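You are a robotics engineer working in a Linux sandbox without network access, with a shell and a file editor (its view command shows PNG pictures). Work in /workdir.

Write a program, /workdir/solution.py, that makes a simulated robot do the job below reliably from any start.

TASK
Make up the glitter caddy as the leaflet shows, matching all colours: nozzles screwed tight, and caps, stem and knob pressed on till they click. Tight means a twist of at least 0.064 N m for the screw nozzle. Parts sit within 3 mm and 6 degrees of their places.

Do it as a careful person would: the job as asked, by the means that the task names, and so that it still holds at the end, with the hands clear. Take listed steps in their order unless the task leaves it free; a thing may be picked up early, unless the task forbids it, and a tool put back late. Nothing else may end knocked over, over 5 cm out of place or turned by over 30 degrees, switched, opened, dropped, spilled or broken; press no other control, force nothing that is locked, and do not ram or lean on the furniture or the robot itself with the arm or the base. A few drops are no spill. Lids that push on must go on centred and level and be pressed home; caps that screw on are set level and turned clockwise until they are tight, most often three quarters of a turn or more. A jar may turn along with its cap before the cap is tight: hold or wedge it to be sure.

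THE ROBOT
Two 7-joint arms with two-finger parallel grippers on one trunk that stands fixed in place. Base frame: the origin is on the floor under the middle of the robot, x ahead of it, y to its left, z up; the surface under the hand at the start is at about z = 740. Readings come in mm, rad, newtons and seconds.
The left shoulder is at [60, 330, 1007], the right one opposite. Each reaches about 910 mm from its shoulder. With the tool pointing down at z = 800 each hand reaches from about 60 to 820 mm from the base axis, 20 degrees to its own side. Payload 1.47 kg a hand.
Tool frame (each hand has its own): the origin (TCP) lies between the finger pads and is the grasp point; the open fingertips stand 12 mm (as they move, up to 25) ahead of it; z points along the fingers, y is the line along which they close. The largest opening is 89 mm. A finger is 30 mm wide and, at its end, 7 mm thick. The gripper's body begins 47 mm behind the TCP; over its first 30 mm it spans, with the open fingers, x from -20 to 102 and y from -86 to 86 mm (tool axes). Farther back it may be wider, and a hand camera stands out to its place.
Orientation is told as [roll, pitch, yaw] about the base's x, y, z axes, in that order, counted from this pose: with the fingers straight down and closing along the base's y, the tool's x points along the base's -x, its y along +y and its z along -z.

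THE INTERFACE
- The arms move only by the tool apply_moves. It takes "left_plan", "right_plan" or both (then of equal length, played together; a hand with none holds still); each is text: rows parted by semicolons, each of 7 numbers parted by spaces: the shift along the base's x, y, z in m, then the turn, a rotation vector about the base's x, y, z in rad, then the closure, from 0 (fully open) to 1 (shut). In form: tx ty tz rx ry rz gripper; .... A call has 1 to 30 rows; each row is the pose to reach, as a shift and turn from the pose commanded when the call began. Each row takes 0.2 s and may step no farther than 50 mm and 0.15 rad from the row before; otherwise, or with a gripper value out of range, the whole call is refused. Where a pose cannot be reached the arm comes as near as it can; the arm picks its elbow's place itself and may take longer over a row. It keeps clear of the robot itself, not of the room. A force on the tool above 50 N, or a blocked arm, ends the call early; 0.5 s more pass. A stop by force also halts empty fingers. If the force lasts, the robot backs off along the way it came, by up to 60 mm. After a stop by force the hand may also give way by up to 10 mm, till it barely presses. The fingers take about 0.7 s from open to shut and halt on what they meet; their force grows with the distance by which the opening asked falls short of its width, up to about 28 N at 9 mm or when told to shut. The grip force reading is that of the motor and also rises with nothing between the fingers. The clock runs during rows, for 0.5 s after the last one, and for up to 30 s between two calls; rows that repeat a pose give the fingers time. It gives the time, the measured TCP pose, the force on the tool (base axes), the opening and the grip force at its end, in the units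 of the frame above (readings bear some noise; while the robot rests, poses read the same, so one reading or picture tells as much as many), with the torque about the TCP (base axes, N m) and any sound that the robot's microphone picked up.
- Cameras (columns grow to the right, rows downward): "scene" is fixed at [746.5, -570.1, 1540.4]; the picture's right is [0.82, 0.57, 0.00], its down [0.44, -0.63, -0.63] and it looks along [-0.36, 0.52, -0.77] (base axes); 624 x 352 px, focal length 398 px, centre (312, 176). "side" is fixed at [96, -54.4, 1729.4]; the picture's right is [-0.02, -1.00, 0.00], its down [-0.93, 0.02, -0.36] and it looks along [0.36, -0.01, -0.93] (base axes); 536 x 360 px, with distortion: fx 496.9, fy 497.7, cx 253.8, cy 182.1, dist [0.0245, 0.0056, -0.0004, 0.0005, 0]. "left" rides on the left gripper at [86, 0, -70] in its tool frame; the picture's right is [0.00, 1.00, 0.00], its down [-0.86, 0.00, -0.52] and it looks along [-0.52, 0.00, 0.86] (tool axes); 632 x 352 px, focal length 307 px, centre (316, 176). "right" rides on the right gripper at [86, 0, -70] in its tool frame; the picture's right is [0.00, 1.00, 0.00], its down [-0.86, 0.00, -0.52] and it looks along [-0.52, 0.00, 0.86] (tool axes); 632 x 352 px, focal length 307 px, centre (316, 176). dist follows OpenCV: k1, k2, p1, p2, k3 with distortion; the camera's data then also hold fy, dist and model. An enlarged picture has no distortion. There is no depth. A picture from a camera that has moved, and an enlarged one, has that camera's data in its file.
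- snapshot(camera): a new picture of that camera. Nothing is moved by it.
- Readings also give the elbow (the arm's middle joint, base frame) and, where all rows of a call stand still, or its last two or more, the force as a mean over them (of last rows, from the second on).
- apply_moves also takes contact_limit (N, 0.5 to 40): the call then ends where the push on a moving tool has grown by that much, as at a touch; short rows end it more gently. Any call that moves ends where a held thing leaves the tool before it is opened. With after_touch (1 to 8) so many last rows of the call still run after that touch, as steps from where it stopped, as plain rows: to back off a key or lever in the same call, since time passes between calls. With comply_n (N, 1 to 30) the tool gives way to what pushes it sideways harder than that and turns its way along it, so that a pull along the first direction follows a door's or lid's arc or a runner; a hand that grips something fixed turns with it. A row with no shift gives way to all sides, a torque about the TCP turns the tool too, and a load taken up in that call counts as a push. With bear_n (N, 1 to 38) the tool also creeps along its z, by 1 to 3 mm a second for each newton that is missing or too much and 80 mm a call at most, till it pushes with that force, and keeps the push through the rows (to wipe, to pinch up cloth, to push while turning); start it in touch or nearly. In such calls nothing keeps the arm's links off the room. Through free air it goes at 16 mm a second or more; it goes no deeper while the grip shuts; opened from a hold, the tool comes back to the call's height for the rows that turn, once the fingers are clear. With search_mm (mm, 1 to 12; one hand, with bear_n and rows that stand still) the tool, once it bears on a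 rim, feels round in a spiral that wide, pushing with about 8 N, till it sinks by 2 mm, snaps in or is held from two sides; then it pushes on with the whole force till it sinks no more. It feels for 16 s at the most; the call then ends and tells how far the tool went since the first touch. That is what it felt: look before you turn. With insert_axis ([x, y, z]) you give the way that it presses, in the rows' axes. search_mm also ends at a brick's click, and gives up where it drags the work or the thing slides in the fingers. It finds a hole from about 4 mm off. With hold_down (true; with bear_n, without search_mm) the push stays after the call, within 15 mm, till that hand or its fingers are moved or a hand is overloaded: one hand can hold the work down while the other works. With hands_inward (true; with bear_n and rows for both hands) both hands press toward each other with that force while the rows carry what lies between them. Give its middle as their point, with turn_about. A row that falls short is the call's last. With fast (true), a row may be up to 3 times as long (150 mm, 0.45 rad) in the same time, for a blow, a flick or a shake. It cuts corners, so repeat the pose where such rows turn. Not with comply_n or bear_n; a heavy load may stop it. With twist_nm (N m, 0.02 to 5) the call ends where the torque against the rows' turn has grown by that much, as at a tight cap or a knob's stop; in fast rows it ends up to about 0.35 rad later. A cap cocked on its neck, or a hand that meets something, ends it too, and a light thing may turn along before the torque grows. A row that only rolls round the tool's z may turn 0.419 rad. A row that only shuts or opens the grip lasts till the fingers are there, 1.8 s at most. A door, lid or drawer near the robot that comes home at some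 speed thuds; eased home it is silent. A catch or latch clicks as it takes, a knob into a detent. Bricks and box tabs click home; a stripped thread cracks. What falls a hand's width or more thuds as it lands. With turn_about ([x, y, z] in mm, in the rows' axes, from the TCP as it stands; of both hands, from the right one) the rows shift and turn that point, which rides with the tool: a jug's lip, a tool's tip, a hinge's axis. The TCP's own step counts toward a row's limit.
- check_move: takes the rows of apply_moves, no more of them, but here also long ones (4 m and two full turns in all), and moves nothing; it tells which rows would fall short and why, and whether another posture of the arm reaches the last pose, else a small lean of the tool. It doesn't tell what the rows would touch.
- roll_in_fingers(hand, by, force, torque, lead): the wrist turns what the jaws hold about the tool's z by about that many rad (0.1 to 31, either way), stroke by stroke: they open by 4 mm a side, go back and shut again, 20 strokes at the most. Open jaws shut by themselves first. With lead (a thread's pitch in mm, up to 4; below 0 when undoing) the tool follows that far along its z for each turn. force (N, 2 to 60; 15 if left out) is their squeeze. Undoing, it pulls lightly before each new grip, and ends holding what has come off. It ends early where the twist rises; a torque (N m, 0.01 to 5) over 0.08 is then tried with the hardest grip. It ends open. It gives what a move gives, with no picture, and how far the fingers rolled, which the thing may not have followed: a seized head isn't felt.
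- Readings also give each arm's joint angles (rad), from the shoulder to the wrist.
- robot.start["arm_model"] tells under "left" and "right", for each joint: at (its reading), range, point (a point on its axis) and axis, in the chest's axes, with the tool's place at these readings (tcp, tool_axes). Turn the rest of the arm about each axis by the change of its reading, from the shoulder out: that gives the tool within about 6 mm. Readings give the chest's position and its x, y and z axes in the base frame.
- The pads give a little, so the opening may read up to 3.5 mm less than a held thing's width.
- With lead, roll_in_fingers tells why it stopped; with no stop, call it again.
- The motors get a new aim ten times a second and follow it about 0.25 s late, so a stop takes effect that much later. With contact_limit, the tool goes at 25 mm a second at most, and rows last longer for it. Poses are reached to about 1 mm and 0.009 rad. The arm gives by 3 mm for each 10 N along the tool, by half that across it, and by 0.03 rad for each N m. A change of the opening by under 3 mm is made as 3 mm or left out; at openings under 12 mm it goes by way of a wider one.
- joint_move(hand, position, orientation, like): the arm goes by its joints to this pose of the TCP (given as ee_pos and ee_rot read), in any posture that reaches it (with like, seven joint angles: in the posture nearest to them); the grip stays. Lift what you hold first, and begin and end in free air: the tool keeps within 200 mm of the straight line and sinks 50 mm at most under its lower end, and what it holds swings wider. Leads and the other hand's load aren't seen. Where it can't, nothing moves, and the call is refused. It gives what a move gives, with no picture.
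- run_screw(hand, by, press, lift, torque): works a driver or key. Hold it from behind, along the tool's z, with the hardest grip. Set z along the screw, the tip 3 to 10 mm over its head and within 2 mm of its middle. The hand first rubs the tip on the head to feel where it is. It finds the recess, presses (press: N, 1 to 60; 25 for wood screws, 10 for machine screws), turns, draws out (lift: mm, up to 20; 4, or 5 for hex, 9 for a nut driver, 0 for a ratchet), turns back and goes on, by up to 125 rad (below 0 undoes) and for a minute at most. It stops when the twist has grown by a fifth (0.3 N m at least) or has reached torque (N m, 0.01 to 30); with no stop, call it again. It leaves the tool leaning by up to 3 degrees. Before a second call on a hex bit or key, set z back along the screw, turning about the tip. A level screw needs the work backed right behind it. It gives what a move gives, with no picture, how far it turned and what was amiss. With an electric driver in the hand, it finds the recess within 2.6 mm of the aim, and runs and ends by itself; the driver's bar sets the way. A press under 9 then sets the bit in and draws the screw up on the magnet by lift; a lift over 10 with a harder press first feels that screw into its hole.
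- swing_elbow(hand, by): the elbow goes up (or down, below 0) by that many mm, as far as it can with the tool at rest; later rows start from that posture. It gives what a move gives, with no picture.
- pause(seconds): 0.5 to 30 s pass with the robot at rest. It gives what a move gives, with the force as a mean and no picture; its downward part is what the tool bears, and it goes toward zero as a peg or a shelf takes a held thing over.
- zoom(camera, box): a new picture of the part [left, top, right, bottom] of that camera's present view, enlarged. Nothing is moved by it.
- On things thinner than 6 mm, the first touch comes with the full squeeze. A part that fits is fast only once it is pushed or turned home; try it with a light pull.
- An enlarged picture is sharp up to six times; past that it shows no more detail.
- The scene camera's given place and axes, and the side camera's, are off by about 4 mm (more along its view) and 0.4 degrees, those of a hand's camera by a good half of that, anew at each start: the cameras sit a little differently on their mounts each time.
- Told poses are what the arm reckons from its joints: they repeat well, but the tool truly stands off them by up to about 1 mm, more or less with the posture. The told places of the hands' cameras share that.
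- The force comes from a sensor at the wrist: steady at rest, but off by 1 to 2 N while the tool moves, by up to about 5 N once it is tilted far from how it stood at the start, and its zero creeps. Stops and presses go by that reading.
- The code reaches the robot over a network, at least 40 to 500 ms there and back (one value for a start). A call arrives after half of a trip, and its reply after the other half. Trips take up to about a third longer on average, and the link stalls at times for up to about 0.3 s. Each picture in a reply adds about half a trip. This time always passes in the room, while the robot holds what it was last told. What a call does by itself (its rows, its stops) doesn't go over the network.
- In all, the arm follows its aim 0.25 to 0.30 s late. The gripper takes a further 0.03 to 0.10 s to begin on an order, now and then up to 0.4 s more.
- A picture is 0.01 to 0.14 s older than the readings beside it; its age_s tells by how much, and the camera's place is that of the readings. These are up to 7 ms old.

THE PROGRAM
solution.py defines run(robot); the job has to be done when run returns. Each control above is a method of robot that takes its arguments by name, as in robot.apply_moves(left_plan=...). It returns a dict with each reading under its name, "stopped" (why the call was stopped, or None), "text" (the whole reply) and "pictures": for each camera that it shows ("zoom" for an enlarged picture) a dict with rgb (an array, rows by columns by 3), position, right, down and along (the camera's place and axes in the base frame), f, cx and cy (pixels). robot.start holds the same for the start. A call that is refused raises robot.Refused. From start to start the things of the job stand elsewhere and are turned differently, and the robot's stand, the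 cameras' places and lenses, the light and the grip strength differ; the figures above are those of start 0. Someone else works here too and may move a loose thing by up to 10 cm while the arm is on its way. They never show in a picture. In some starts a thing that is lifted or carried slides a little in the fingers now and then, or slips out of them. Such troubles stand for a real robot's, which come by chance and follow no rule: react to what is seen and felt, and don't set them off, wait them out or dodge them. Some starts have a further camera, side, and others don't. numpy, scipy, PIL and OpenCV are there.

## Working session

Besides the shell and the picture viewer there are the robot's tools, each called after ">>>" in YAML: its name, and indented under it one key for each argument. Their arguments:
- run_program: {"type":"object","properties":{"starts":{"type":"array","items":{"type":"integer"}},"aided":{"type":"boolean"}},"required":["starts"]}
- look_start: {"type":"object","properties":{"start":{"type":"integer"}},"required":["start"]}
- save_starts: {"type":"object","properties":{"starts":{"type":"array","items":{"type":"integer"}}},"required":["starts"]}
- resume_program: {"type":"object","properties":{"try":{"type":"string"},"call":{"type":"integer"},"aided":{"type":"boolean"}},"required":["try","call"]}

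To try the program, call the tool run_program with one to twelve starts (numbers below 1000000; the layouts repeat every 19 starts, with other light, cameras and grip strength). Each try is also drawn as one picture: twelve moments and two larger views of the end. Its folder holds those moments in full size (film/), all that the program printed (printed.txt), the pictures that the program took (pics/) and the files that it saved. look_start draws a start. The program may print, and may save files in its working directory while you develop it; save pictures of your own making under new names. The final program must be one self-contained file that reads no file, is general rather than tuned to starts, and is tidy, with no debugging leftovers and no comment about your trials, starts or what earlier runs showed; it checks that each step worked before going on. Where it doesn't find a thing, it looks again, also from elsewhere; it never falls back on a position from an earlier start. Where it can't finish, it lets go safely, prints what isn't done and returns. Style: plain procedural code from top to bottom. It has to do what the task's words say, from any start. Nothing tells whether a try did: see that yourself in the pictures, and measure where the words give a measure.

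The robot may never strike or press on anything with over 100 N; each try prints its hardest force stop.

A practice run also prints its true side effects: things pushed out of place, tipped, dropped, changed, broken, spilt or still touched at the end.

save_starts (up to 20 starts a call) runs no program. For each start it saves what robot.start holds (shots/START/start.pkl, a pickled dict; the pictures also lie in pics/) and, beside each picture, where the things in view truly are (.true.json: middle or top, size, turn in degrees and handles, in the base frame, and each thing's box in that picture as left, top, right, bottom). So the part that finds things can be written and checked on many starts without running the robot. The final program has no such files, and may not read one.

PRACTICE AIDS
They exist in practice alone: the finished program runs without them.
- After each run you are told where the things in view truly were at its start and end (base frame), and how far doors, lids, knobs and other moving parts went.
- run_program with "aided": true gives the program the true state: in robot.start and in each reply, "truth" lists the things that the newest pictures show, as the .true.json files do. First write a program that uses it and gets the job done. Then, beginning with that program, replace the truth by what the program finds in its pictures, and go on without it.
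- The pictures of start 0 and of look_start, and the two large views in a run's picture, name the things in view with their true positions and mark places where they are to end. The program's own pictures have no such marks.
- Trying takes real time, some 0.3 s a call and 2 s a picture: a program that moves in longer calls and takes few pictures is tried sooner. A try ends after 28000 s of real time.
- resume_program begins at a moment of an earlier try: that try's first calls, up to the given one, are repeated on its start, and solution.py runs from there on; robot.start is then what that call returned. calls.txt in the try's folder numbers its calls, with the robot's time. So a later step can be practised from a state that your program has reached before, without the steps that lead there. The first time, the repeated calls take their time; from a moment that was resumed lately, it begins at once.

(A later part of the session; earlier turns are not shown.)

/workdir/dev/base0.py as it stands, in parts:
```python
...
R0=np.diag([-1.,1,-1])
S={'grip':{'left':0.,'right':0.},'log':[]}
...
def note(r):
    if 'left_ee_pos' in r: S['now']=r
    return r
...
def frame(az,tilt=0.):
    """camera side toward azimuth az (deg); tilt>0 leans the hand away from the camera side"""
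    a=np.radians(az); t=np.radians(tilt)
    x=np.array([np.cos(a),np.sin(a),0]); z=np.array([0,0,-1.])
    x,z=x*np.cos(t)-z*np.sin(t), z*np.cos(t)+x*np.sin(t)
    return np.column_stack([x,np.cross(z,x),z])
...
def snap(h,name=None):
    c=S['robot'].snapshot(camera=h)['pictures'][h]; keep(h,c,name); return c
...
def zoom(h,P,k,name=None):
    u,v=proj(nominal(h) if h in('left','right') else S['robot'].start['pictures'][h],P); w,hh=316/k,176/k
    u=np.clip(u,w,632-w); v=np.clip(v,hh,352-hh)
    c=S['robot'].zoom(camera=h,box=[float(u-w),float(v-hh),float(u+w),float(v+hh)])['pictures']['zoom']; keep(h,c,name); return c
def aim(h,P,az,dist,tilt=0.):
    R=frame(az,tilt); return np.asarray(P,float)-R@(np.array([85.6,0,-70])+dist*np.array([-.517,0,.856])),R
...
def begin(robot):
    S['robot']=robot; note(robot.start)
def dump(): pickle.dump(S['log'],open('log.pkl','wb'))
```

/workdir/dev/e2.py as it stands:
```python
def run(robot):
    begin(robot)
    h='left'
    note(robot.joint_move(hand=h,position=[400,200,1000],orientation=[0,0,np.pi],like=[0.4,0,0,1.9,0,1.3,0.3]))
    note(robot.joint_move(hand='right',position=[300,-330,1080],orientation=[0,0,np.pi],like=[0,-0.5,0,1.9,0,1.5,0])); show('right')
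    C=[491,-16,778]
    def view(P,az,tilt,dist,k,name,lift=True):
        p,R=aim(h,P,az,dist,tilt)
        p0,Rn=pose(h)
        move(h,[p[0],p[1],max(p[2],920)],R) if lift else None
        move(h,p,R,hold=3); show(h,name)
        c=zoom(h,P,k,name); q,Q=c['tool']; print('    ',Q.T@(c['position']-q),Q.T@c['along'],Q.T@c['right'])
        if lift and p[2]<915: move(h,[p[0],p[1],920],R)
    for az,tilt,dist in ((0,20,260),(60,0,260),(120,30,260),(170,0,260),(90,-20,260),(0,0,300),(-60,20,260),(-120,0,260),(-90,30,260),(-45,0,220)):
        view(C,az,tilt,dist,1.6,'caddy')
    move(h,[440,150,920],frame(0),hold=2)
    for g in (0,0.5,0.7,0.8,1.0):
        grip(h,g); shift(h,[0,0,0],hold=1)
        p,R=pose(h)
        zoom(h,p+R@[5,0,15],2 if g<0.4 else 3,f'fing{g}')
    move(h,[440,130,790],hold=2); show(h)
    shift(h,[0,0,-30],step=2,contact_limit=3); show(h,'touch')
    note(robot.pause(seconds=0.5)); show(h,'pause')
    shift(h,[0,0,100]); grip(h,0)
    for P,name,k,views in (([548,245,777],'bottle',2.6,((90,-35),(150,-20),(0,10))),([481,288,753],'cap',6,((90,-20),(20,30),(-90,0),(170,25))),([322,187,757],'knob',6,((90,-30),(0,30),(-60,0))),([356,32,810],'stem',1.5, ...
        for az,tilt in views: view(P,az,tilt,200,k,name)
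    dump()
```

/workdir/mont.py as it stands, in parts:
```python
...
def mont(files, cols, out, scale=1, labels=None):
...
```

View /workdir/v/a.png

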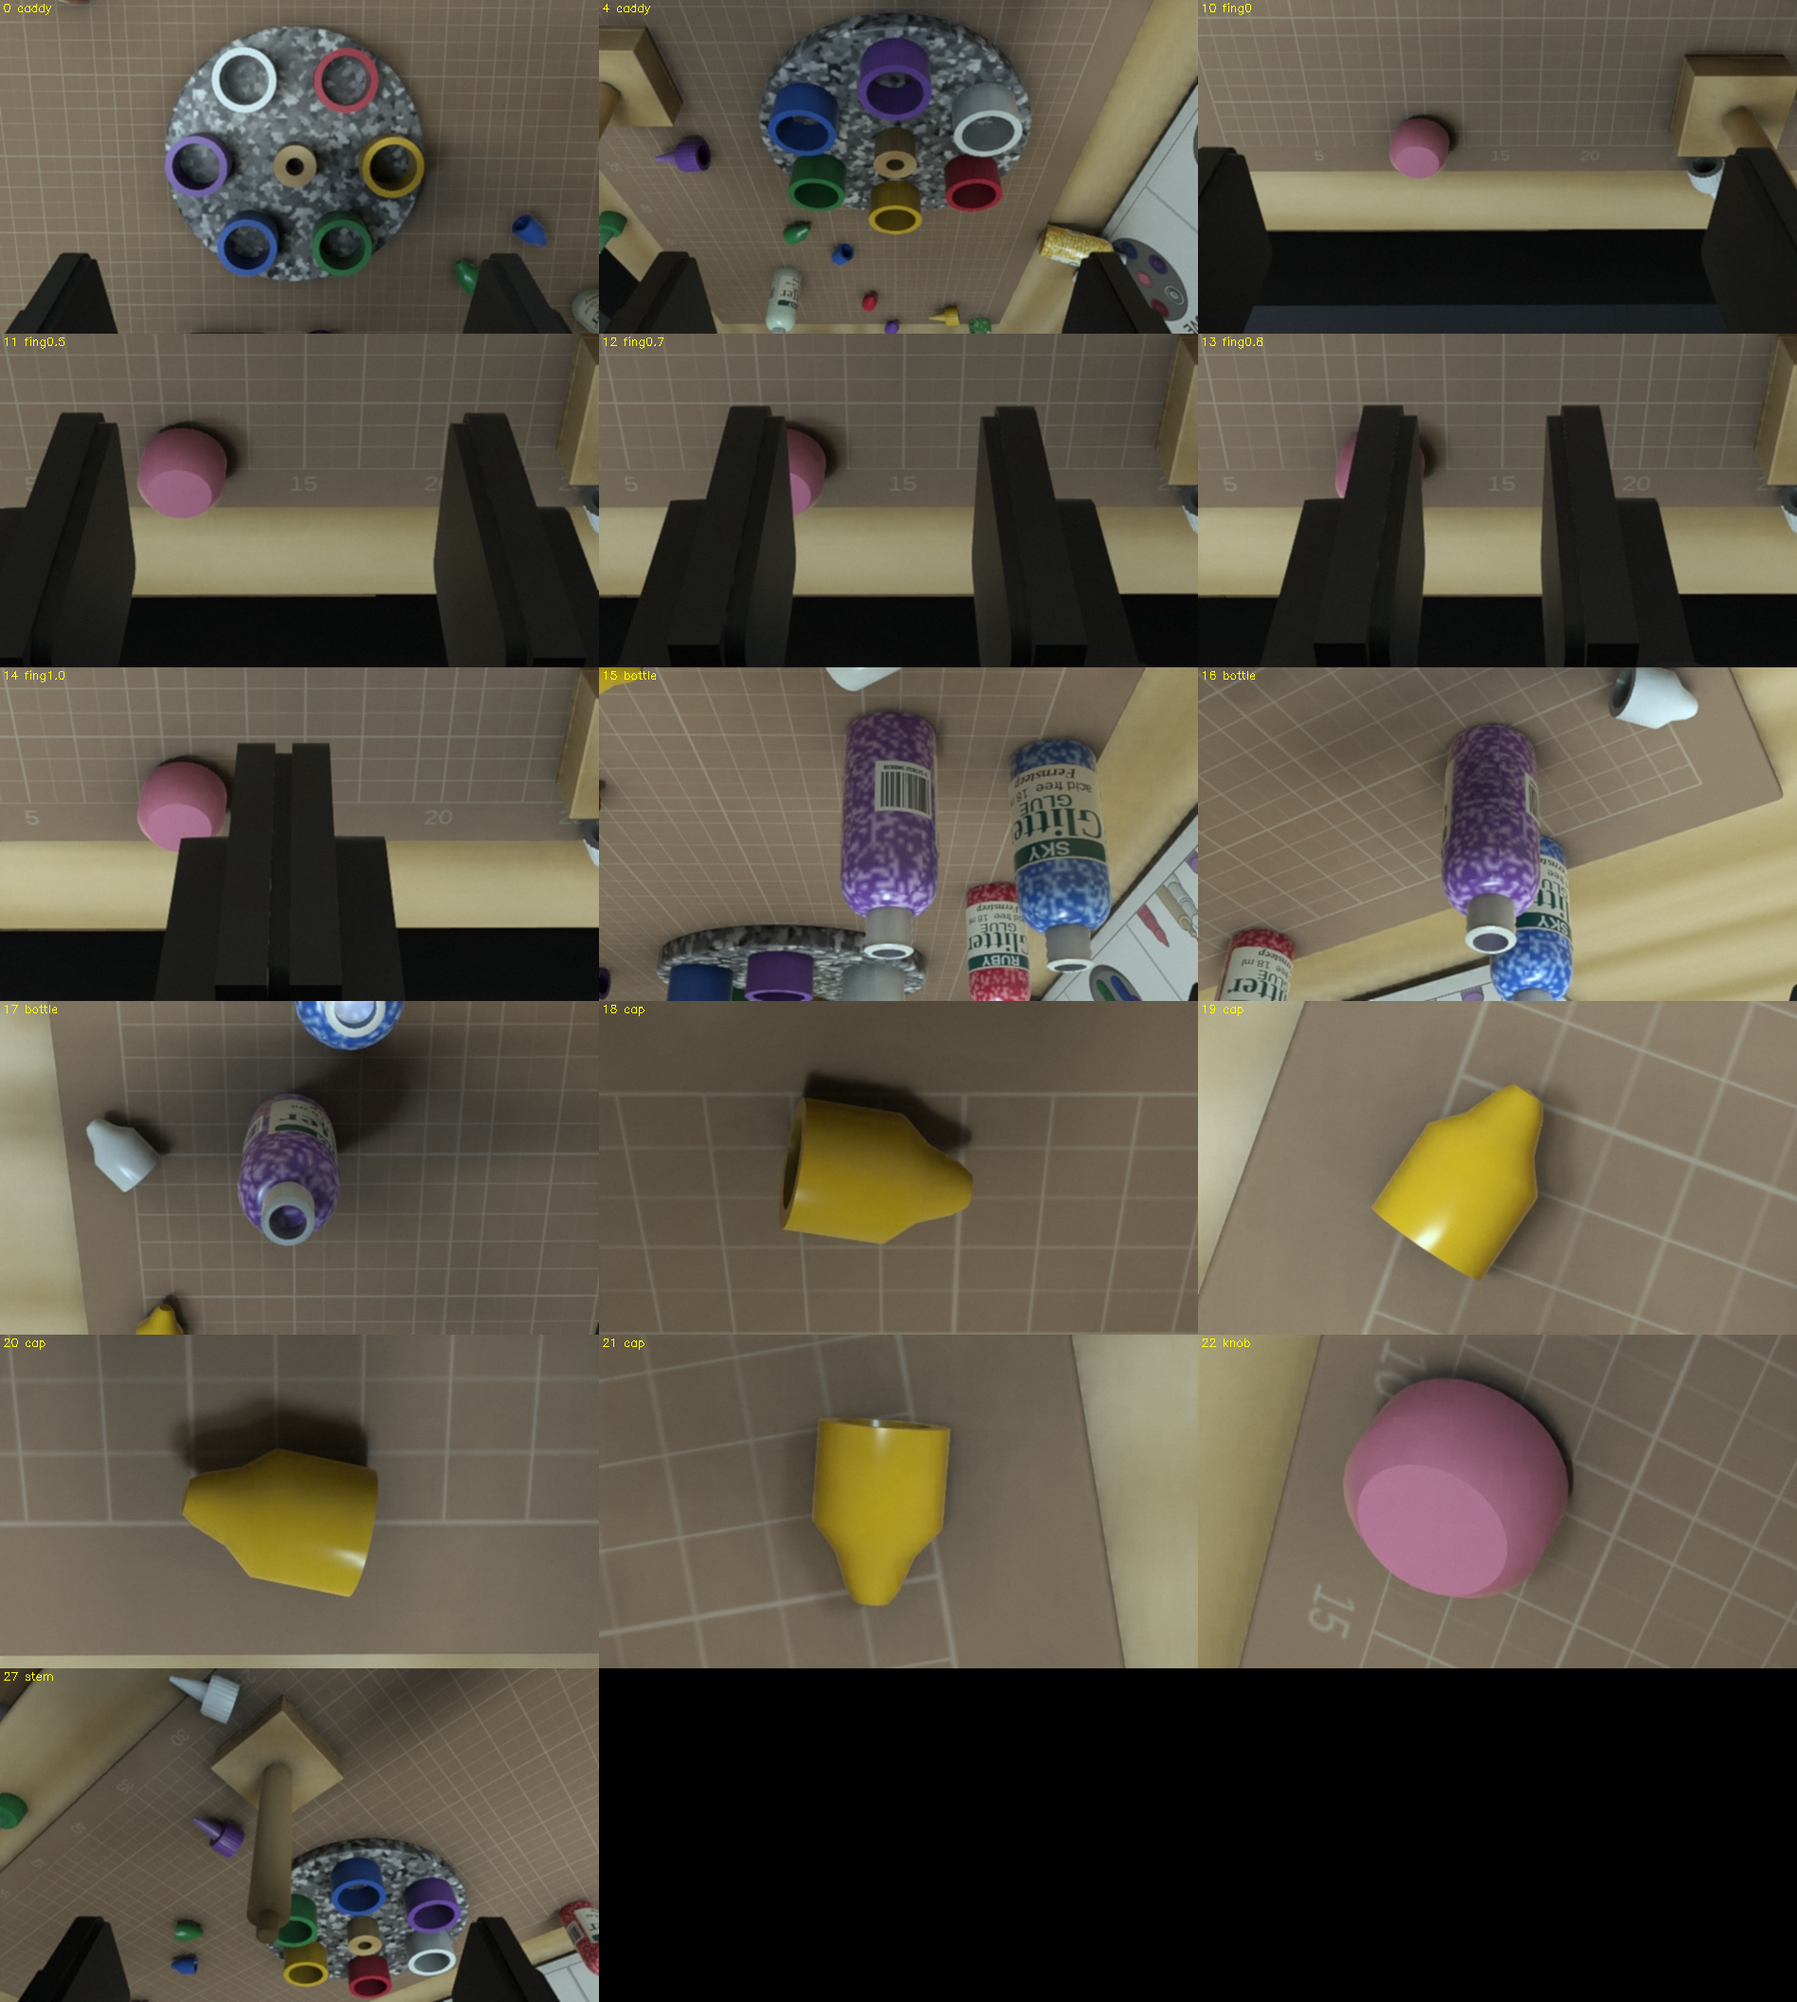

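```bash
cd /workdir; cat > dev/fit0.py <<'E'
import numpy as np, cv2, pickle, sys
from scipy.spatial.transform import Rotation as Ro
from scipy.optimize import least_squares
from scipy.ndimage import map_coordinates, gaussian_filter1d
sys.path.insert(0,'/workdir'); from mont import mont
np.set_printoptions(precision=3,suppress=True,linewidth=200)
def unit(v):
    v=np.asarray(v,float); return v/np.linalg.norm(v,axis=-1,keepdims=True)
def proj(c,P):
    d=np.asarray(P,float)-c['position']; z=d@c['along']
    return np.stack([c['cx']+c['f']*(d@c['right'])/z,c['cy']+c['f']*(d@c['down'])/z],-1)-PIX
PIX=0.5
def corrected(c,d):
    M=np.column_stack([c['right'],c['down'],c['along']]); M=Ro.from_matrix(M).as_matrix()
    N=M@Ro.from_rotvec(d[3:6]).as_matrix()
    return dict(c,position=c['position']+M@d[:3],right=N[:,0],down=N[:,1],along=N[:,2],f=c['f']*(1+(d[6] if len(d)>6 else 0)))
def edges(c,uv,n,L):
    im=np.sqrt(c['rgb'].astype('f4')/255)
    t=np.arange(-L,L+.01,.5); tan=n[:,::-1]*[1,-1]
    prof=0
    for s in(-1,0,1):
        q=uv[:,None]+n[:,None]*t[:,None]+s*tan[:,None]
        prof=prof+cv2.remap(im,q[...,0].astype('f4'),q[...,1].astype('f4'),cv2.INTER_LINEAR,borderMode=cv2.BORDER_REPLICATE)/3
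    g=np.linalg.norm(gaussian_filter1d(prof,1.5,axis=1,order=1,mode='nearest'),axis=2)
    k=np.argmax((g*np.exp(-.5*(t/L)**2))[:,1:-1],1)+1; i=np.arange(len(k))
    a,b,e=g[i,k-1],g[i,k],g[i,k+1]
    off=t[k]+.25*np.clip((a-e)/np.minimum(a-2*b+e,-1e-9),-2,2)
    H,W=im.shape[:2]; ok=(uv[:,0]>3)&(uv[:,0]<W-4)&(uv[:,1]>3)&(uv[:,1]<H-4)
    return off,np.minimum(b/.015,1)*ok
def basis(a):
    e=unit(np.cross(a,[0.3,0.5,0.81] )); return e,np.cross(a,e)
def outline(c,prof,p,a,n=90):
    """returns (h index fraction, radial unit vectors) of silhouette samples"""
    prof=np.asarray(prof,float); e1,e2=basis(a); ph=np.arange(n)*2*np.pi/n
    E=np.cos(ph)[:,None]*e1+np.sin(ph)[:,None]*e2
    rings=[proj(c,p+h*a+r*E) for h,r in prof]
    M=np.zeros(c['rgb'].shape[:2],np.uint8)
    for A,B in zip(rings,rings[1:]):
        cv2.fillConvexPoly(M,cv2.convexHull((np.vstack([A,B])*16).round().astype('i4')),255,cv2.LINE_8,4)
    s=[];e=[];tan=[]
    for k in range(len(prof)):
        st=max(1,int(round(12/max(prof[k][1],1))))
        s+= [k]*len(E[::st]); e+=list(E[::st]); tan+=list(np.cross(a,E[::st]))
    for k in range(len(prof)-1):
        dh,dr=prof[k+1]-prof[k]
        if abs(dh)<1e-3: continue
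        d=p+prof[k][0]*a-c['position']; x,y=d@e1,d@e2
        v=(dr/dh*(a@d)-prof[k][1])/np.hypot(x,y)
        if abs(v)>=1: continue
        m=max(1,int(np.hypot(dh,dr)/.8))
        for sg in(1,-1):
            f=np.arctan2(y,x)+sg*np.arccos(v); ee=np.cos(f)*e1+np.sin(f)*e2
            s+=list(k+(np.arange(m)+.5)/m); e+=[ee]*m; tan+=[unit(dh*a+dr*ee)]*m
    s=np.array(s,float); e=np.array(e); tan=np.array(tan)
    X=surf(prof,p,a,s,e); uv=proj(c,X); t=unit(proj(c,X+.01*tan)-uv); nn=t[:,::-1]*[1,-1]
    def at(q): return map_coordinates(M,[q[:,1],q[:,0]],order=0)>0
    o1,o2=at(uv+1.6*nn),at(uv-1.6*nn); nn[o1]*=-1; k=o1!=o2
    return s[k],e[k],nn[k]
def surf(prof,p,a,s,e):
    prof=np.asarray(prof,float); i=np.arange(len(prof)); e=unit(e-(e@a)[:,None]*a)
    return p+np.interp(s,i,prof[:,0])[:,None]*a+np.interp(s,i,prof[:,1])[:,None]*e
def draw(c,uvs,scale=1):
    im=cv2.resize(c['rgb'][...,::-1],None,fx=scale,fy=scale,interpolation=cv2.INTER_CUBIC)
    for u,v in (uvs+.5)*scale-.5: cv2.circle(im,(int(u*16),int(v*16)),12,(0,255,0),-1,cv2.LINE_AA,4)
    return im
E
cat > dev/cal1.py <<'E'
from fit0 import *
L=pickle.load(open('/workdir/runs/004_start0/log.pkl','rb'))[:10]
ph=np.arange(48)*2*np.pi/48; E=np.c_[np.cos(ph),np.sin(ph),0*ph]
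def model(x):
    C=x[:3]; P=[];N=[]
    for k in range(6):
        a=x[3]+k*np.pi/3; c=C+x[4]*np.array([np.cos(a),np.sin(a),0])
        P+=[c+x[5]*E,c+x[6]*E]
    P+=[C+[0,0,x[7]]+x[8]*E,C+[0,0,x[7]]+x[9]*E]
    return np.vstack(P)
T=np.tile(np.cross([0,0,1],E),(14,1))
x=np.r_[491,-16,778,np.pi/2,56,17.5,13.3,-2,12,4.5,np.zeros(7),np.zeros(30)]
def cam(x,i):
    c=corrected(L[i],x[10:17]); c['position']=c['position']+x[17+3*i:20+3*i]; return c
for it,Lr in enumerate((10,8,6,5,4,3,2.5,2.5)):
    obs=[]
    for i in range(10):
        c=cam(x,i); P=model(x); uv=proj(c,P); n=unit(proj(c,P+.01*T)-uv)[:,::-1]*[1,-1]
        o,w=edges(c,uv,n,Lr); obs.append((uv+n*o[:,None],n,w))
    def res(x):
        P=model(x)
        return np.concatenate([((proj(cam(x,i),P)-q)*n).sum(1)*w for i,(q,n,w) in enumerate(obs)]+[x[17:]*3,x[10:13]*.5,x[13:16]*200,[x[16]*100]])
    r=least_squares(res,x,loss='soft_l1',f_scale=.5,x_scale='jac'); x=r.x
    print(Lr,x[:10],np.median(abs(r.fun)))
print('mount',x[10:13],np.degrees(x[13:16]),x[16]); print(x[17:].reshape(-1,3))
mont([draw(L[i],proj(cam(x,i),model(x)),1.5) for i in (0,4)],2,'/workdir/v/a.png')
np.save('/workdir/dev/mount0.npy',x[10:17])
E
cd dev; time python3 cal1.py
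```

```text
10 [491.607 -16.717 777.062   1.558  57.784  16.146  14.757  -0.861  11.428   4.278] 1.8751893335375225
8 [491.89  -17.321 776.257   1.557  59.453  16.089  15.68    0.046  12.341   4.943] 1.6368778592304452
6 [491.9   -17.377 775.927   1.564  58.193  15.797  15.684   1.048  12.771   4.856] 1.4100185051816965
5 [491.854 -17.294 775.395   1.565  57.273  15.676  15.647   1.471  12.579   4.803] 1.2143526455513671
4 [491.813 -17.169 775.53    1.568  56.983  15.734  15.725   2.065  12.497   4.781] 1.0469659920922192
3 [491.836 -17.074 775.814   1.571  56.569  15.719  15.717   2.218  12.436   4.749] 0.9517804954996448
2.5 [491.863 -17.061 776.012   1.572  56.551  15.757  15.757   2.265  12.465   4.751] 0.8630928077861638
2.5 [491.888 -17.048 776.223   1.571  56.656  15.802  15.802   2.307  12.503   4.773] 0.8659103294633226
mount [ 1.092 -0.305  2.234] [-0.004  0.278 -0.087] -0.03354771738995084
[[-0.159  0.248 -0.133]
 [-0.941  0.059  0.01 ]
 [-0.031  1.943 -0.224]
 [ 1.279  0.021 -0.689]
 [ 1.133  8.747  4.267]
 [-0.113 -1.098  0.258]
 [-0.129  0.147  0.007]
 [ 0.323 -0.653 -0.181]
 [ 0.08  -2.35  11.067]
 [-0.046 -1.34   0.034]]
real	0m4.114s
user	0m7.491s
sys	0m0.172s
```

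View /workdir/v/a.png

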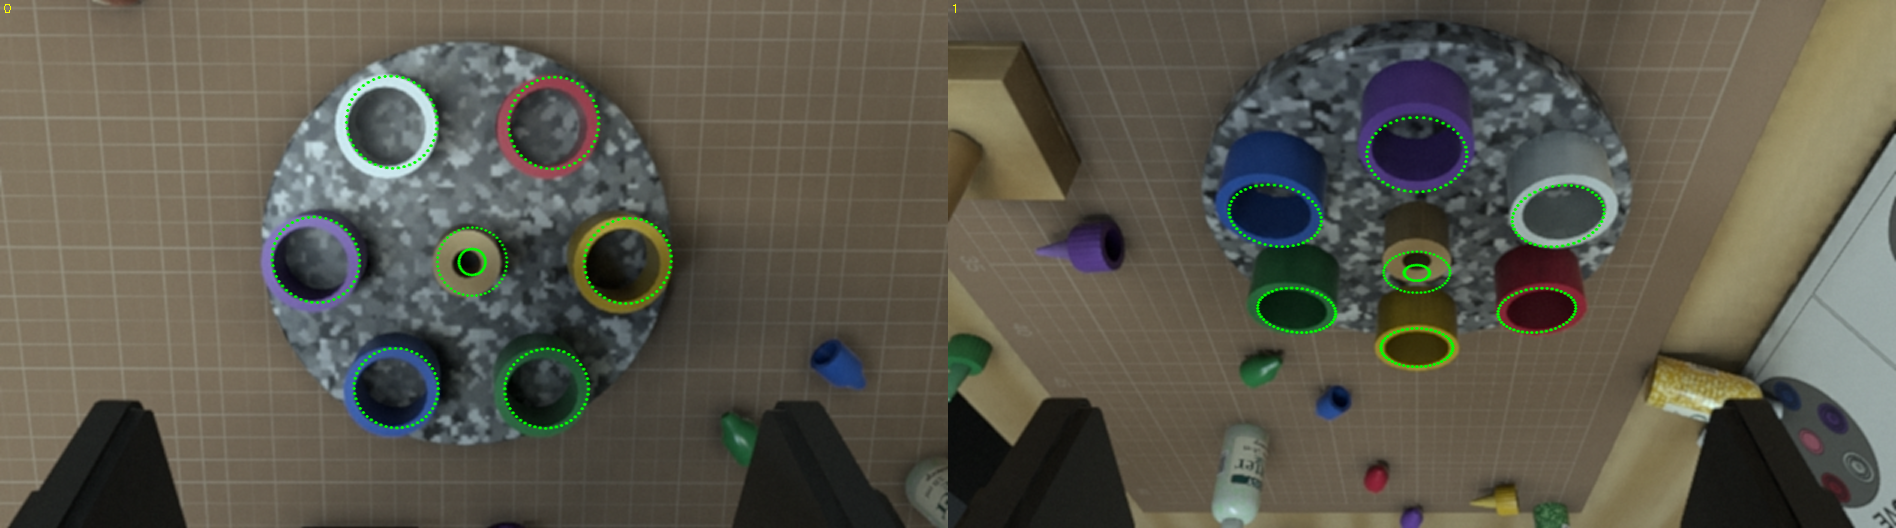

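```bash
cd /workdir/dev; export OMP_NUM_THREADS=1; cat > cal1.py <<'E'
from fit0 import *
L=pickle.load(open('/workdir/runs/004_start0/log.pkl','rb'))[:10]
ph=np.arange(48)*2*np.pi/48; E=np.c_[np.cos(ph),np.sin(ph),0*ph]
def model(x):
    C=x[:3]; P=[];N=[]
    for k in range(6):
        a=x[3]+k*np.pi/3; c=C+x[4]*np.array([np.cos(a),np.sin(a),0])
        P+=[c+x[5]*E,c+x[6]*E]
    P+=[C+[0,0,x[7]]+x[8]*E,C+[0,0,x[7]]+x[9]*E]
    return np.vstack(P)
T=np.tile(np.cross([0,0,1],E),(14,1))
x=np.r_[491,-16,778,np.pi/2,56,17.8,13.5,-2,12,4.5,np.zeros(7),np.zeros(30)]
def cam(x,i):
    c=corrected(L[i],x[10:17]); c['position']=c['position']+x[17+3*i:20+3*i]; return c
for it,Lr in enumerate((3,3,3,3,3,2.5,2.5,2.5)):
    obs=[]
    for i in range(10):
        c=cam(x,i); P=model(x); uv=proj(c,P); n=unit(proj(c,P+.01*T)-uv)[:,::-1]*[1,-1]
        if it<2:
            im=cv2.GaussianBlur(np.sqrt(c['rgb'].astype('f4')),(0,0),1); gx=cv2.Sobel(im,-1,1,0); gy=cv2.Sobel(im,-1,0,1)
            best=[]
            for dx in range(-12,13):
                for dy in range(-12,13):
                    q=np.clip((uv+[dx,dy]).round().astype(int),0,[631,351])
                    best.append((np.sqrt(np.linalg.norm(gx[q[:,1],q[:,0]]*n[:,:1]+gy[q[:,1],q[:,0]]*n[:,1:],axis=1)).sum(),dx,dy))
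            uv=uv+max(best)[1:]
        o,w=edges(c,uv,n,Lr); obs.append((uv+n*o[:,None],n,w))
    def res(x):
        P=model(x)
        return np.concatenate([((proj(cam(x,i),P)-q)*n).sum(1)*w for i,(q,n,w) in enumerate(obs)]+[x[17:]*3,x[10:13]*.5,x[13:16]*200,[x[16]*100]])
    r=least_squares(res,x,loss='soft_l1',f_scale=.5,x_scale='jac'); x=r.x
    print(Lr,x[:10],np.median(abs(r.fun)))
print('mount',x[10:13],np.degrees(x[13:16]),x[16]); print(x[17:].reshape(-1,3))
mont([draw(L[i],proj(cam(x,i),model(x)),1.5) for i in (0,4)],2,'/workdir/v/a.png')
np.save('/workdir/dev/mount0.npy',x[10:17])
E
time python3 cal1.py
```

```text
3 [491.377 -15.696 778.239   1.571  55.988  17.705  13.401  -1.982  12.343   4.938] 0.19637302807034945
3 [491.414 -15.669 778.194   1.573  55.185  17.386  13.221  -1.942  12.205   4.885] 0.14971877937495995
3 [491.416 -15.669 778.187   1.574  55.172  17.379  13.219  -1.939  12.202   4.884] 0.14632524480838544
3 [491.416 -15.67  778.189   1.574  55.17   17.379  13.219  -1.938  12.202   4.884] 0.14553606847876102
3 [491.416 -15.67  778.188   1.574  55.171  17.379  13.219  -1.938  12.202   4.884] 0.14585050044306774
2.5 [491.416 -15.673 778.183   1.574  55.17   17.375  13.219  -1.949  12.194   4.884] 0.14559783899296186
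2.5 [491.416 -15.672 778.181   1.574  55.17   17.375  13.219  -1.949  12.193   4.884] 0.14607490618935395
2.5 [491.416 -15.672 778.181   1.574  55.17   17.374  13.219  -1.949  12.194   4.884] 0.14616612065664011
mount [ 1.427 -1.534  0.426] [-0.153  0.291 -0.249] -0.006466822863544151
[[-0.014  0.153  0.048]
 [-0.094 -0.06   0.367]
 [-0.075  0.018 -0.026]
 [ 0.018  0.093 -0.403]
 [ 0.265  0.042  0.186]
 [ 0.041  0.006  0.095]
 [-0.245  0.188 -0.04 ]
 [ 0.018 -0.05  -0.375]
 [ 0.172 -0.354 -0.022]
 [-0.034 -0.199 -0.012]]
real	0m3.833s
user	0m3.708s
sys	0m0.111s
```

```bash
cd /workdir/dev; export OMP_NUM_THREADS=1; cat > cal2.py <<'E'
from fit0 import *
A=pickle.load(open('/workdir/runs/003_start0/log.pkl','rb')); B=pickle.load(open('/workdir/runs/004_start0/log.pkl','rb'))
m=np.load('mount0.npy')
def fitshape(name,cams,mk,g0,p0,az,el,reaches,show):
    cams=[corrected(c,m) for c in cams]; ng=len(g0)
    x=np.r_[p0,0,0,g0,np.zeros(3*len(cams))]; a0=np.array([np.cos(el)*np.cos(az),np.cos(el)*np.sin(az),np.sin(el)]); e1,e2=basis(a0)
    def un(x): return x[:3],unit(a0+x[3]*e1+x[4]*e2),mk(x[5:5+ng])
    for it,Lr in enumerate(reaches):
        p,a,pr=un(x); obs=[]
        for i,c in enumerate(cams):
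            o=x[5+ng+3*i:8+ng+3*i]
            s,e,n=outline(c,pr,p+o,a); uv=proj(c,surf(pr,p+o,a,s,e)); of,w=edges(c,uv,n,Lr); obs.append((s,e,n,uv+of[:,None]*n,w))
        def res(x):
            p,a,pr=un(x)
            return np.concatenate([((proj(c,surf(pr,p+x[5+ng+3*i:8+ng+3*i],a,s,e))-q)*n).sum(1)*w for i,(c,(s,e,n,q,w)) in enumerate(zip(cams,obs))]+[x[5+ng:]*8,(x[5:5+ng]-g0)*(30 if it<3 else .7)])
        r=least_squares(res,x,loss='cauchy',f_scale=max(.5,Lr/6),x_scale='jac'); x=r.x
    p,a,pr=un(x); print(name,p,a,'mid',p+a*pr[-1][0]/2,np.median(abs(r.fun))); print('  ',np.round(pr,2).tolist()); print('  ',x[5+ng:])
    out=[]
    for i in show:
        c=cams[i]; o=x[5+ng+3*i:8+ng+3*i]; s,e,n=outline(c,pr,p+o,a); out.append(draw(c,proj(c,surf(pr,p+o,a,s,e))))
    return out
ims=[]
a=np.radians(-115); ims+=fitshape('nozzle',A[1:5],lambda g:[(0,g[0]),(g[1],g[0]),(g[1],g[2]),(g[3],g[4])],[9.5,13,4.5,31,1.2],np.array([442,208,755.5])-15.5*np.array([np.cos(a),np.sin(a),0]),a,0,(30,25,15,10,8,5,4,3,3),(1,3))
a=np.radians(12); ims+=fitshape('cap',B[18:22],lambda g:[(0,g[0]),(g[1],g[2]),(g[3],g[4]),(g[5],g[6]),(g[7],g[8])],[7.4,12,7.4,15,4.7,19.5,3,21,2],np.array([481,288,753.4])-10.5*np.array([np.cos(a),np.sin(a),0]),a,0,(30,25,15,10,8,5,4,3,3),(0,3))
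ims+=fitshape('bottle',B[15:18],lambda g:[(0,g[0]),(g[1],g[2]),(g[3],g[2]),(g[4],g[5]),(g[6],g[7]),(g[6],g[8]),(g[9],g[8])],[11,2,12.5,47,51,11,54,7,6.2,63],[548,245,746],0,np.pi/2,(10,8,6,5,4,3,3,3),(0,1))
ims+=fitshape('knob',B[22:25],lambda g:[(0,g[0]),(g[1],g[2]),(g[3],g[4]),(g[5],g[6]),(g[7],g[8])],[11,4,14,11,15,18,14,22,10],[322,187,746],0,np.pi/2,(30,25,15,10,8,5,4,3,3),(0,))
ims+=fitshape('stem',B[25:28],lambda g:[(20,g[0]),(g[1],g[0]),(g[1],g[2]),(g[3],g[2])],[8,118,4.5,128],[356,32,746],0,np.pi/2,(15,12,10,8,6,5,4,3,3),(0,2))
mont(ims,3,'/workdir/v/a.png')
E
time python3 cal2.py
```

```text
nozzle [449.995 222.127 755.673] [-0.491 -0.871 -0.002] mid [442.369 208.608 755.635] 0.3786988750019664
   [[0.0, 9.82], [12.72, 9.82], [12.72, 5.38], [31.04, 1.12]]
   [ 0.421 -0.007  0.035 -0.034  0.018 -0.042  0.059  0.002 -0.004 -0.015 -0.33   0.006]
cap [471.438 290.729 753.121] [ 0.971 -0.237  0.007] mid [481.543 288.264 753.195] 0.3179791254391162
   [[0.0, 7.6], [11.41, 7.61], [16.49, 4.13], [20.67, 2.07], [20.8, 1.67]]
   [-0.289 -0.002 -0.02  -0.008 -0.032  0.048  0.003  0.549 -0.002  0.202  0.023 -0.011]
bottle [548.108 245.527 744.444] [0.003 0.002 1.   ] mid [548.194 245.596 776.606] 0.5000826736606748
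   [[0.0, 11.37], [3.29, 12.79], [47.07, 12.79], [51.2, 11.3], [55.13, 6.82], [55.13, 6.16], [64.32, 6.16]]
   [-0.697 -6.766 -2.289 -0.006 -0.04  -0.02   0.012  0.092  0.022]
knob [317.265 186.271 749.642] [0.003 0.022 1.   ] mid [317.29  186.448 757.816] 0.1562116196169649
   [[0.0, 15.15], [-0.01, 15.15], [9.2, 15.12], [11.79, 15.12], [16.35, 11.64]]
   [ 0.015  0.006 -0.045  0.216 -0.037 -0.001 -0.061  0.026  0.051]
stem [359.789  58.172 753.102] [-0.002 -0.032  0.999] mid [359.632  56.133 817.017] 0.38655748505305665
   [[20.0, 6.36], [117.91, 6.36], [117.91, 3.34], [127.9, 3.34]]
   [ -0.49   -0.01   -2.619   0.007   0.01    0.002   0.001 -21.577  -7.775]
real	0m3.876s
user	0m3.602s
sys	0m0.251s
```

View /workdir/v/a.png

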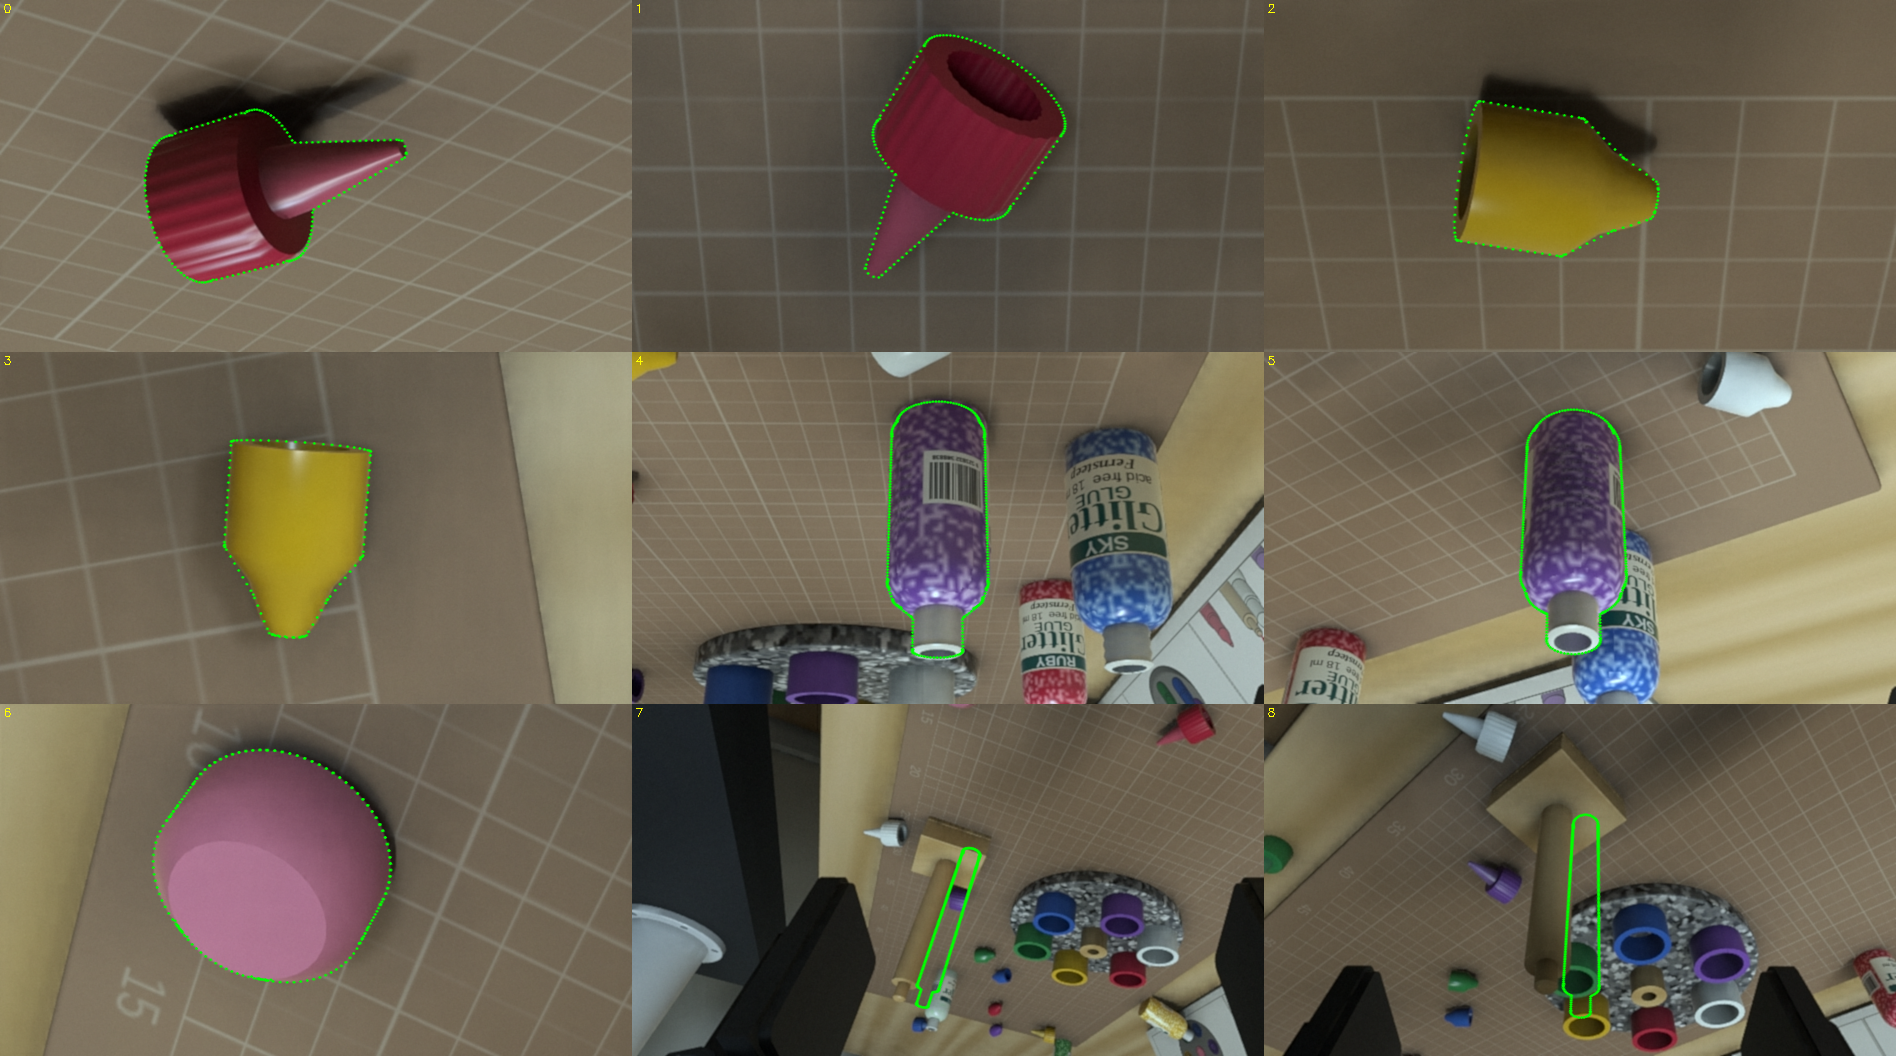

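```bash
cd /workdir; cat > dev/kin0.py <<'E'
def turn(w):
    return cv2.Rodrigues(np.asarray(w,float))[0]
def rotvec(R):
    return Ro.from_matrix(R).as_rotvec()
def forward(hand,q):
    m=S['robot'].start['arm_model'][hand] if 'arms' not in S else S['arms'][hand]
    R,t,pts,axes=np.eye(3),np.array([0,0,1007.]),[],[]
    for point,axis,angle in zip(np.array(m['point']),np.array(m['axis']),np.asarray(q)-m['at']):
        pts.append(R@point+t); axes.append(R@axis)
        R=R@turn(axis*angle); t=pts[-1]-R@point
    return R@m['tcp']+t,R@np.array(m['tool_axes']).T,np.array(pts),np.array(axes)
LO=np.array([-3.05,-2.02,-3.05,-.05,-3.05,-1.65,-3.05]); HI=np.array([3.05,2.05,3.05,3.15,3.05,3.1,3.05])
def solve(hand,p,R,q,steps=40):
    q=np.array(q,float)
    for _ in range(steps):
        tcp,Q,pts,axes=forward(hand,q)
        err=np.r_[(p-tcp)/300,cv2.Rodrigues(R@Q.T)[0].ravel()]
        J=np.vstack([np.cross(axes,tcp-pts).T/300,axes.T])
        inv=J.T@np.linalg.inv(J@J.T+1e-3*np.eye(6))
        pull=-q*[0,0,.5,0,.1,0,0]+np.maximum(LO+.6-q,0)-np.maximum(q-HI+.6,0)
        null=np.linalg.svd(J)[2][-1]
        dq=inv@err+null*(null@pull)
        q=np.clip(q+dq/max(1,np.abs(dq).max()/.4),LO+.1,HI-.1)
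        if np.abs(dq).max()<.003: break
    return q,np.linalg.norm(err)<.01
def posture(hand,p,R):
    side=1 if hand=='left' else -1
    out=np.arctan2(p[1]-330*side,p[0]-60)
    y=R[:,1]; phi=(np.arctan2(y[1],y[0])+np.pi/2-out+np.pi)%(2*np.pi)-np.pi
    return solve(hand,np.asarray(p,float),R,[-side*out,0,0,2,0,1.1,side*phi])
def euler(R): return Ro.from_matrix(R@R0).as_euler('xyz')
def jmove(h,p,R):
    q,ok=posture(h,p,R)
    r=note(S['robot'].joint_move(hand=h,position=[float(v) for v in p],orientation=[float(v) for v in euler(R)],like=[float(v) for v in q]))
    return q,ok
E
cat > dev/e3.py <<'E'
import time
def run(robot):
    begin(robot); t0=time.time(); print(t0)
    for h,ys in (('left',(340,40)),('right',(-260,))):
        for y in ys:
            for x in ((310,490,670) if y!=40 else (670,490,310)):
                p,R=aim(h,[x,y,746],0,430,31.1)
                q,ok=jmove(h,p,R); print(ok,q,np.array(S['now'][h+'_joint angles']),S['now']['time_s'],round(time.time()-t0,1))
                zoom(h,[x,y,746],2,f'tile{x},{y}')
                if x==490 and y!=40: snap(h,'over')
        jmove(h,[280,330 if h=='left' else -330,1080],frame(0))
    print(time.time()-t0, time.process_time())
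    dump()
E
cat dev/base0.py dev/kin0.py dev/e3.py > solution.py; cat > /tmp/t.py <<'E'
exec(open('dev/base0.py').read()); exec(open('dev/kin0.py').read())
import time
S['arms']=pickle.load(open('shots/0/start.pkl','rb'))['arm_model']
t=time.time()
for h,p,az,tl in (('left',[442,208,850],0,0),('left',[442,208,850],90,0),('right',[442,-208,850],90,0),('right',[442,-208,850],-90,45),('left',[442,208,780],0,50),('left',[442,208,780],150,50),('left',[490,0,830],90,-40),('left',[490,0,830],-90,-40),('left',[490,0,830],150,-40),('left',[300,400,780],0,50),('left',[300,400,780],90,50),('left',[300,400,780],170,50)):
    q,ok=posture(h,p,frame(az,tl)); print(h,p,az,tl,ok,q,forward(h,q)[2][3])
print(time.time()-t)
E
python3 /tmp/t.py
```

```text
left [442, 208, 850] 0 0 True [ 0.309 -0.042 -0.     2.46   0.     0.724  0.309] [  98.153  317.851 1301.937]
left [442, 208, 850] 90 0 True [ 0.309 -0.043 -0.     2.46   0.     0.724  1.88 ] [  98.103  317.859 1301.944]
right [442, -208, 850] 90 0 True [ 0.309 -0.042 -0.     2.46   0.     0.724 -1.262] [  98.16  -317.873 1301.971]
right [442, -208, 850] -90 45 True [ 0.689  0.297 -0.055  2.112 -0.613  1.317  2.544] [ 166.849 -245.82  1271.779]
left [442, 208, 780] 0 50 True [-1.257 -1.606  1.784  2.86  -0.566 -1.114  1.956] [ 18.592  36.016 985.702]
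left [442, 208, 780] 150 50 True [ 0.679  0.802 -0.379  1.591  0.087  1.654  2.869] [ 262.539  191.557 1175.528]
left [490, 0, 830] 90 -40 True [0.447 0.329 0.059 2.162 1.182 0.634 1.084] [ 188.889  264.869 1267.263]
left [490, 0, 830] -90 -40 True [ 0.879  0.831 -0.044  1.272 -0.411  1.591 -0.621] [ 222.402  137.555 1165.688]
left [490, 0, 830] 150 -40 True [ 1.244  0.374 -0.618  2.485 -0.223 -0.354 -2.692] [ 135.892  200.759 1264.151]
left [300, 400, 780] 0 50 False [-2.95  -1.92   0.57   3.05   1.285  3.    -2.341] [350.515 302.522 948.356]
left [300, 400, 780] 90 50 True [ 0.321  0.008  0.005  2.843 -1.046  0.994  2.811] [ 111.946  312.461 1299.55 ]
left [300, 400, 780] 170 50 True [ 0.198  0.368 -0.292  2.308 -0.126  1.326  2.93 ] [ 212.376  314.924 1262.235]
0.031235694885253906
```

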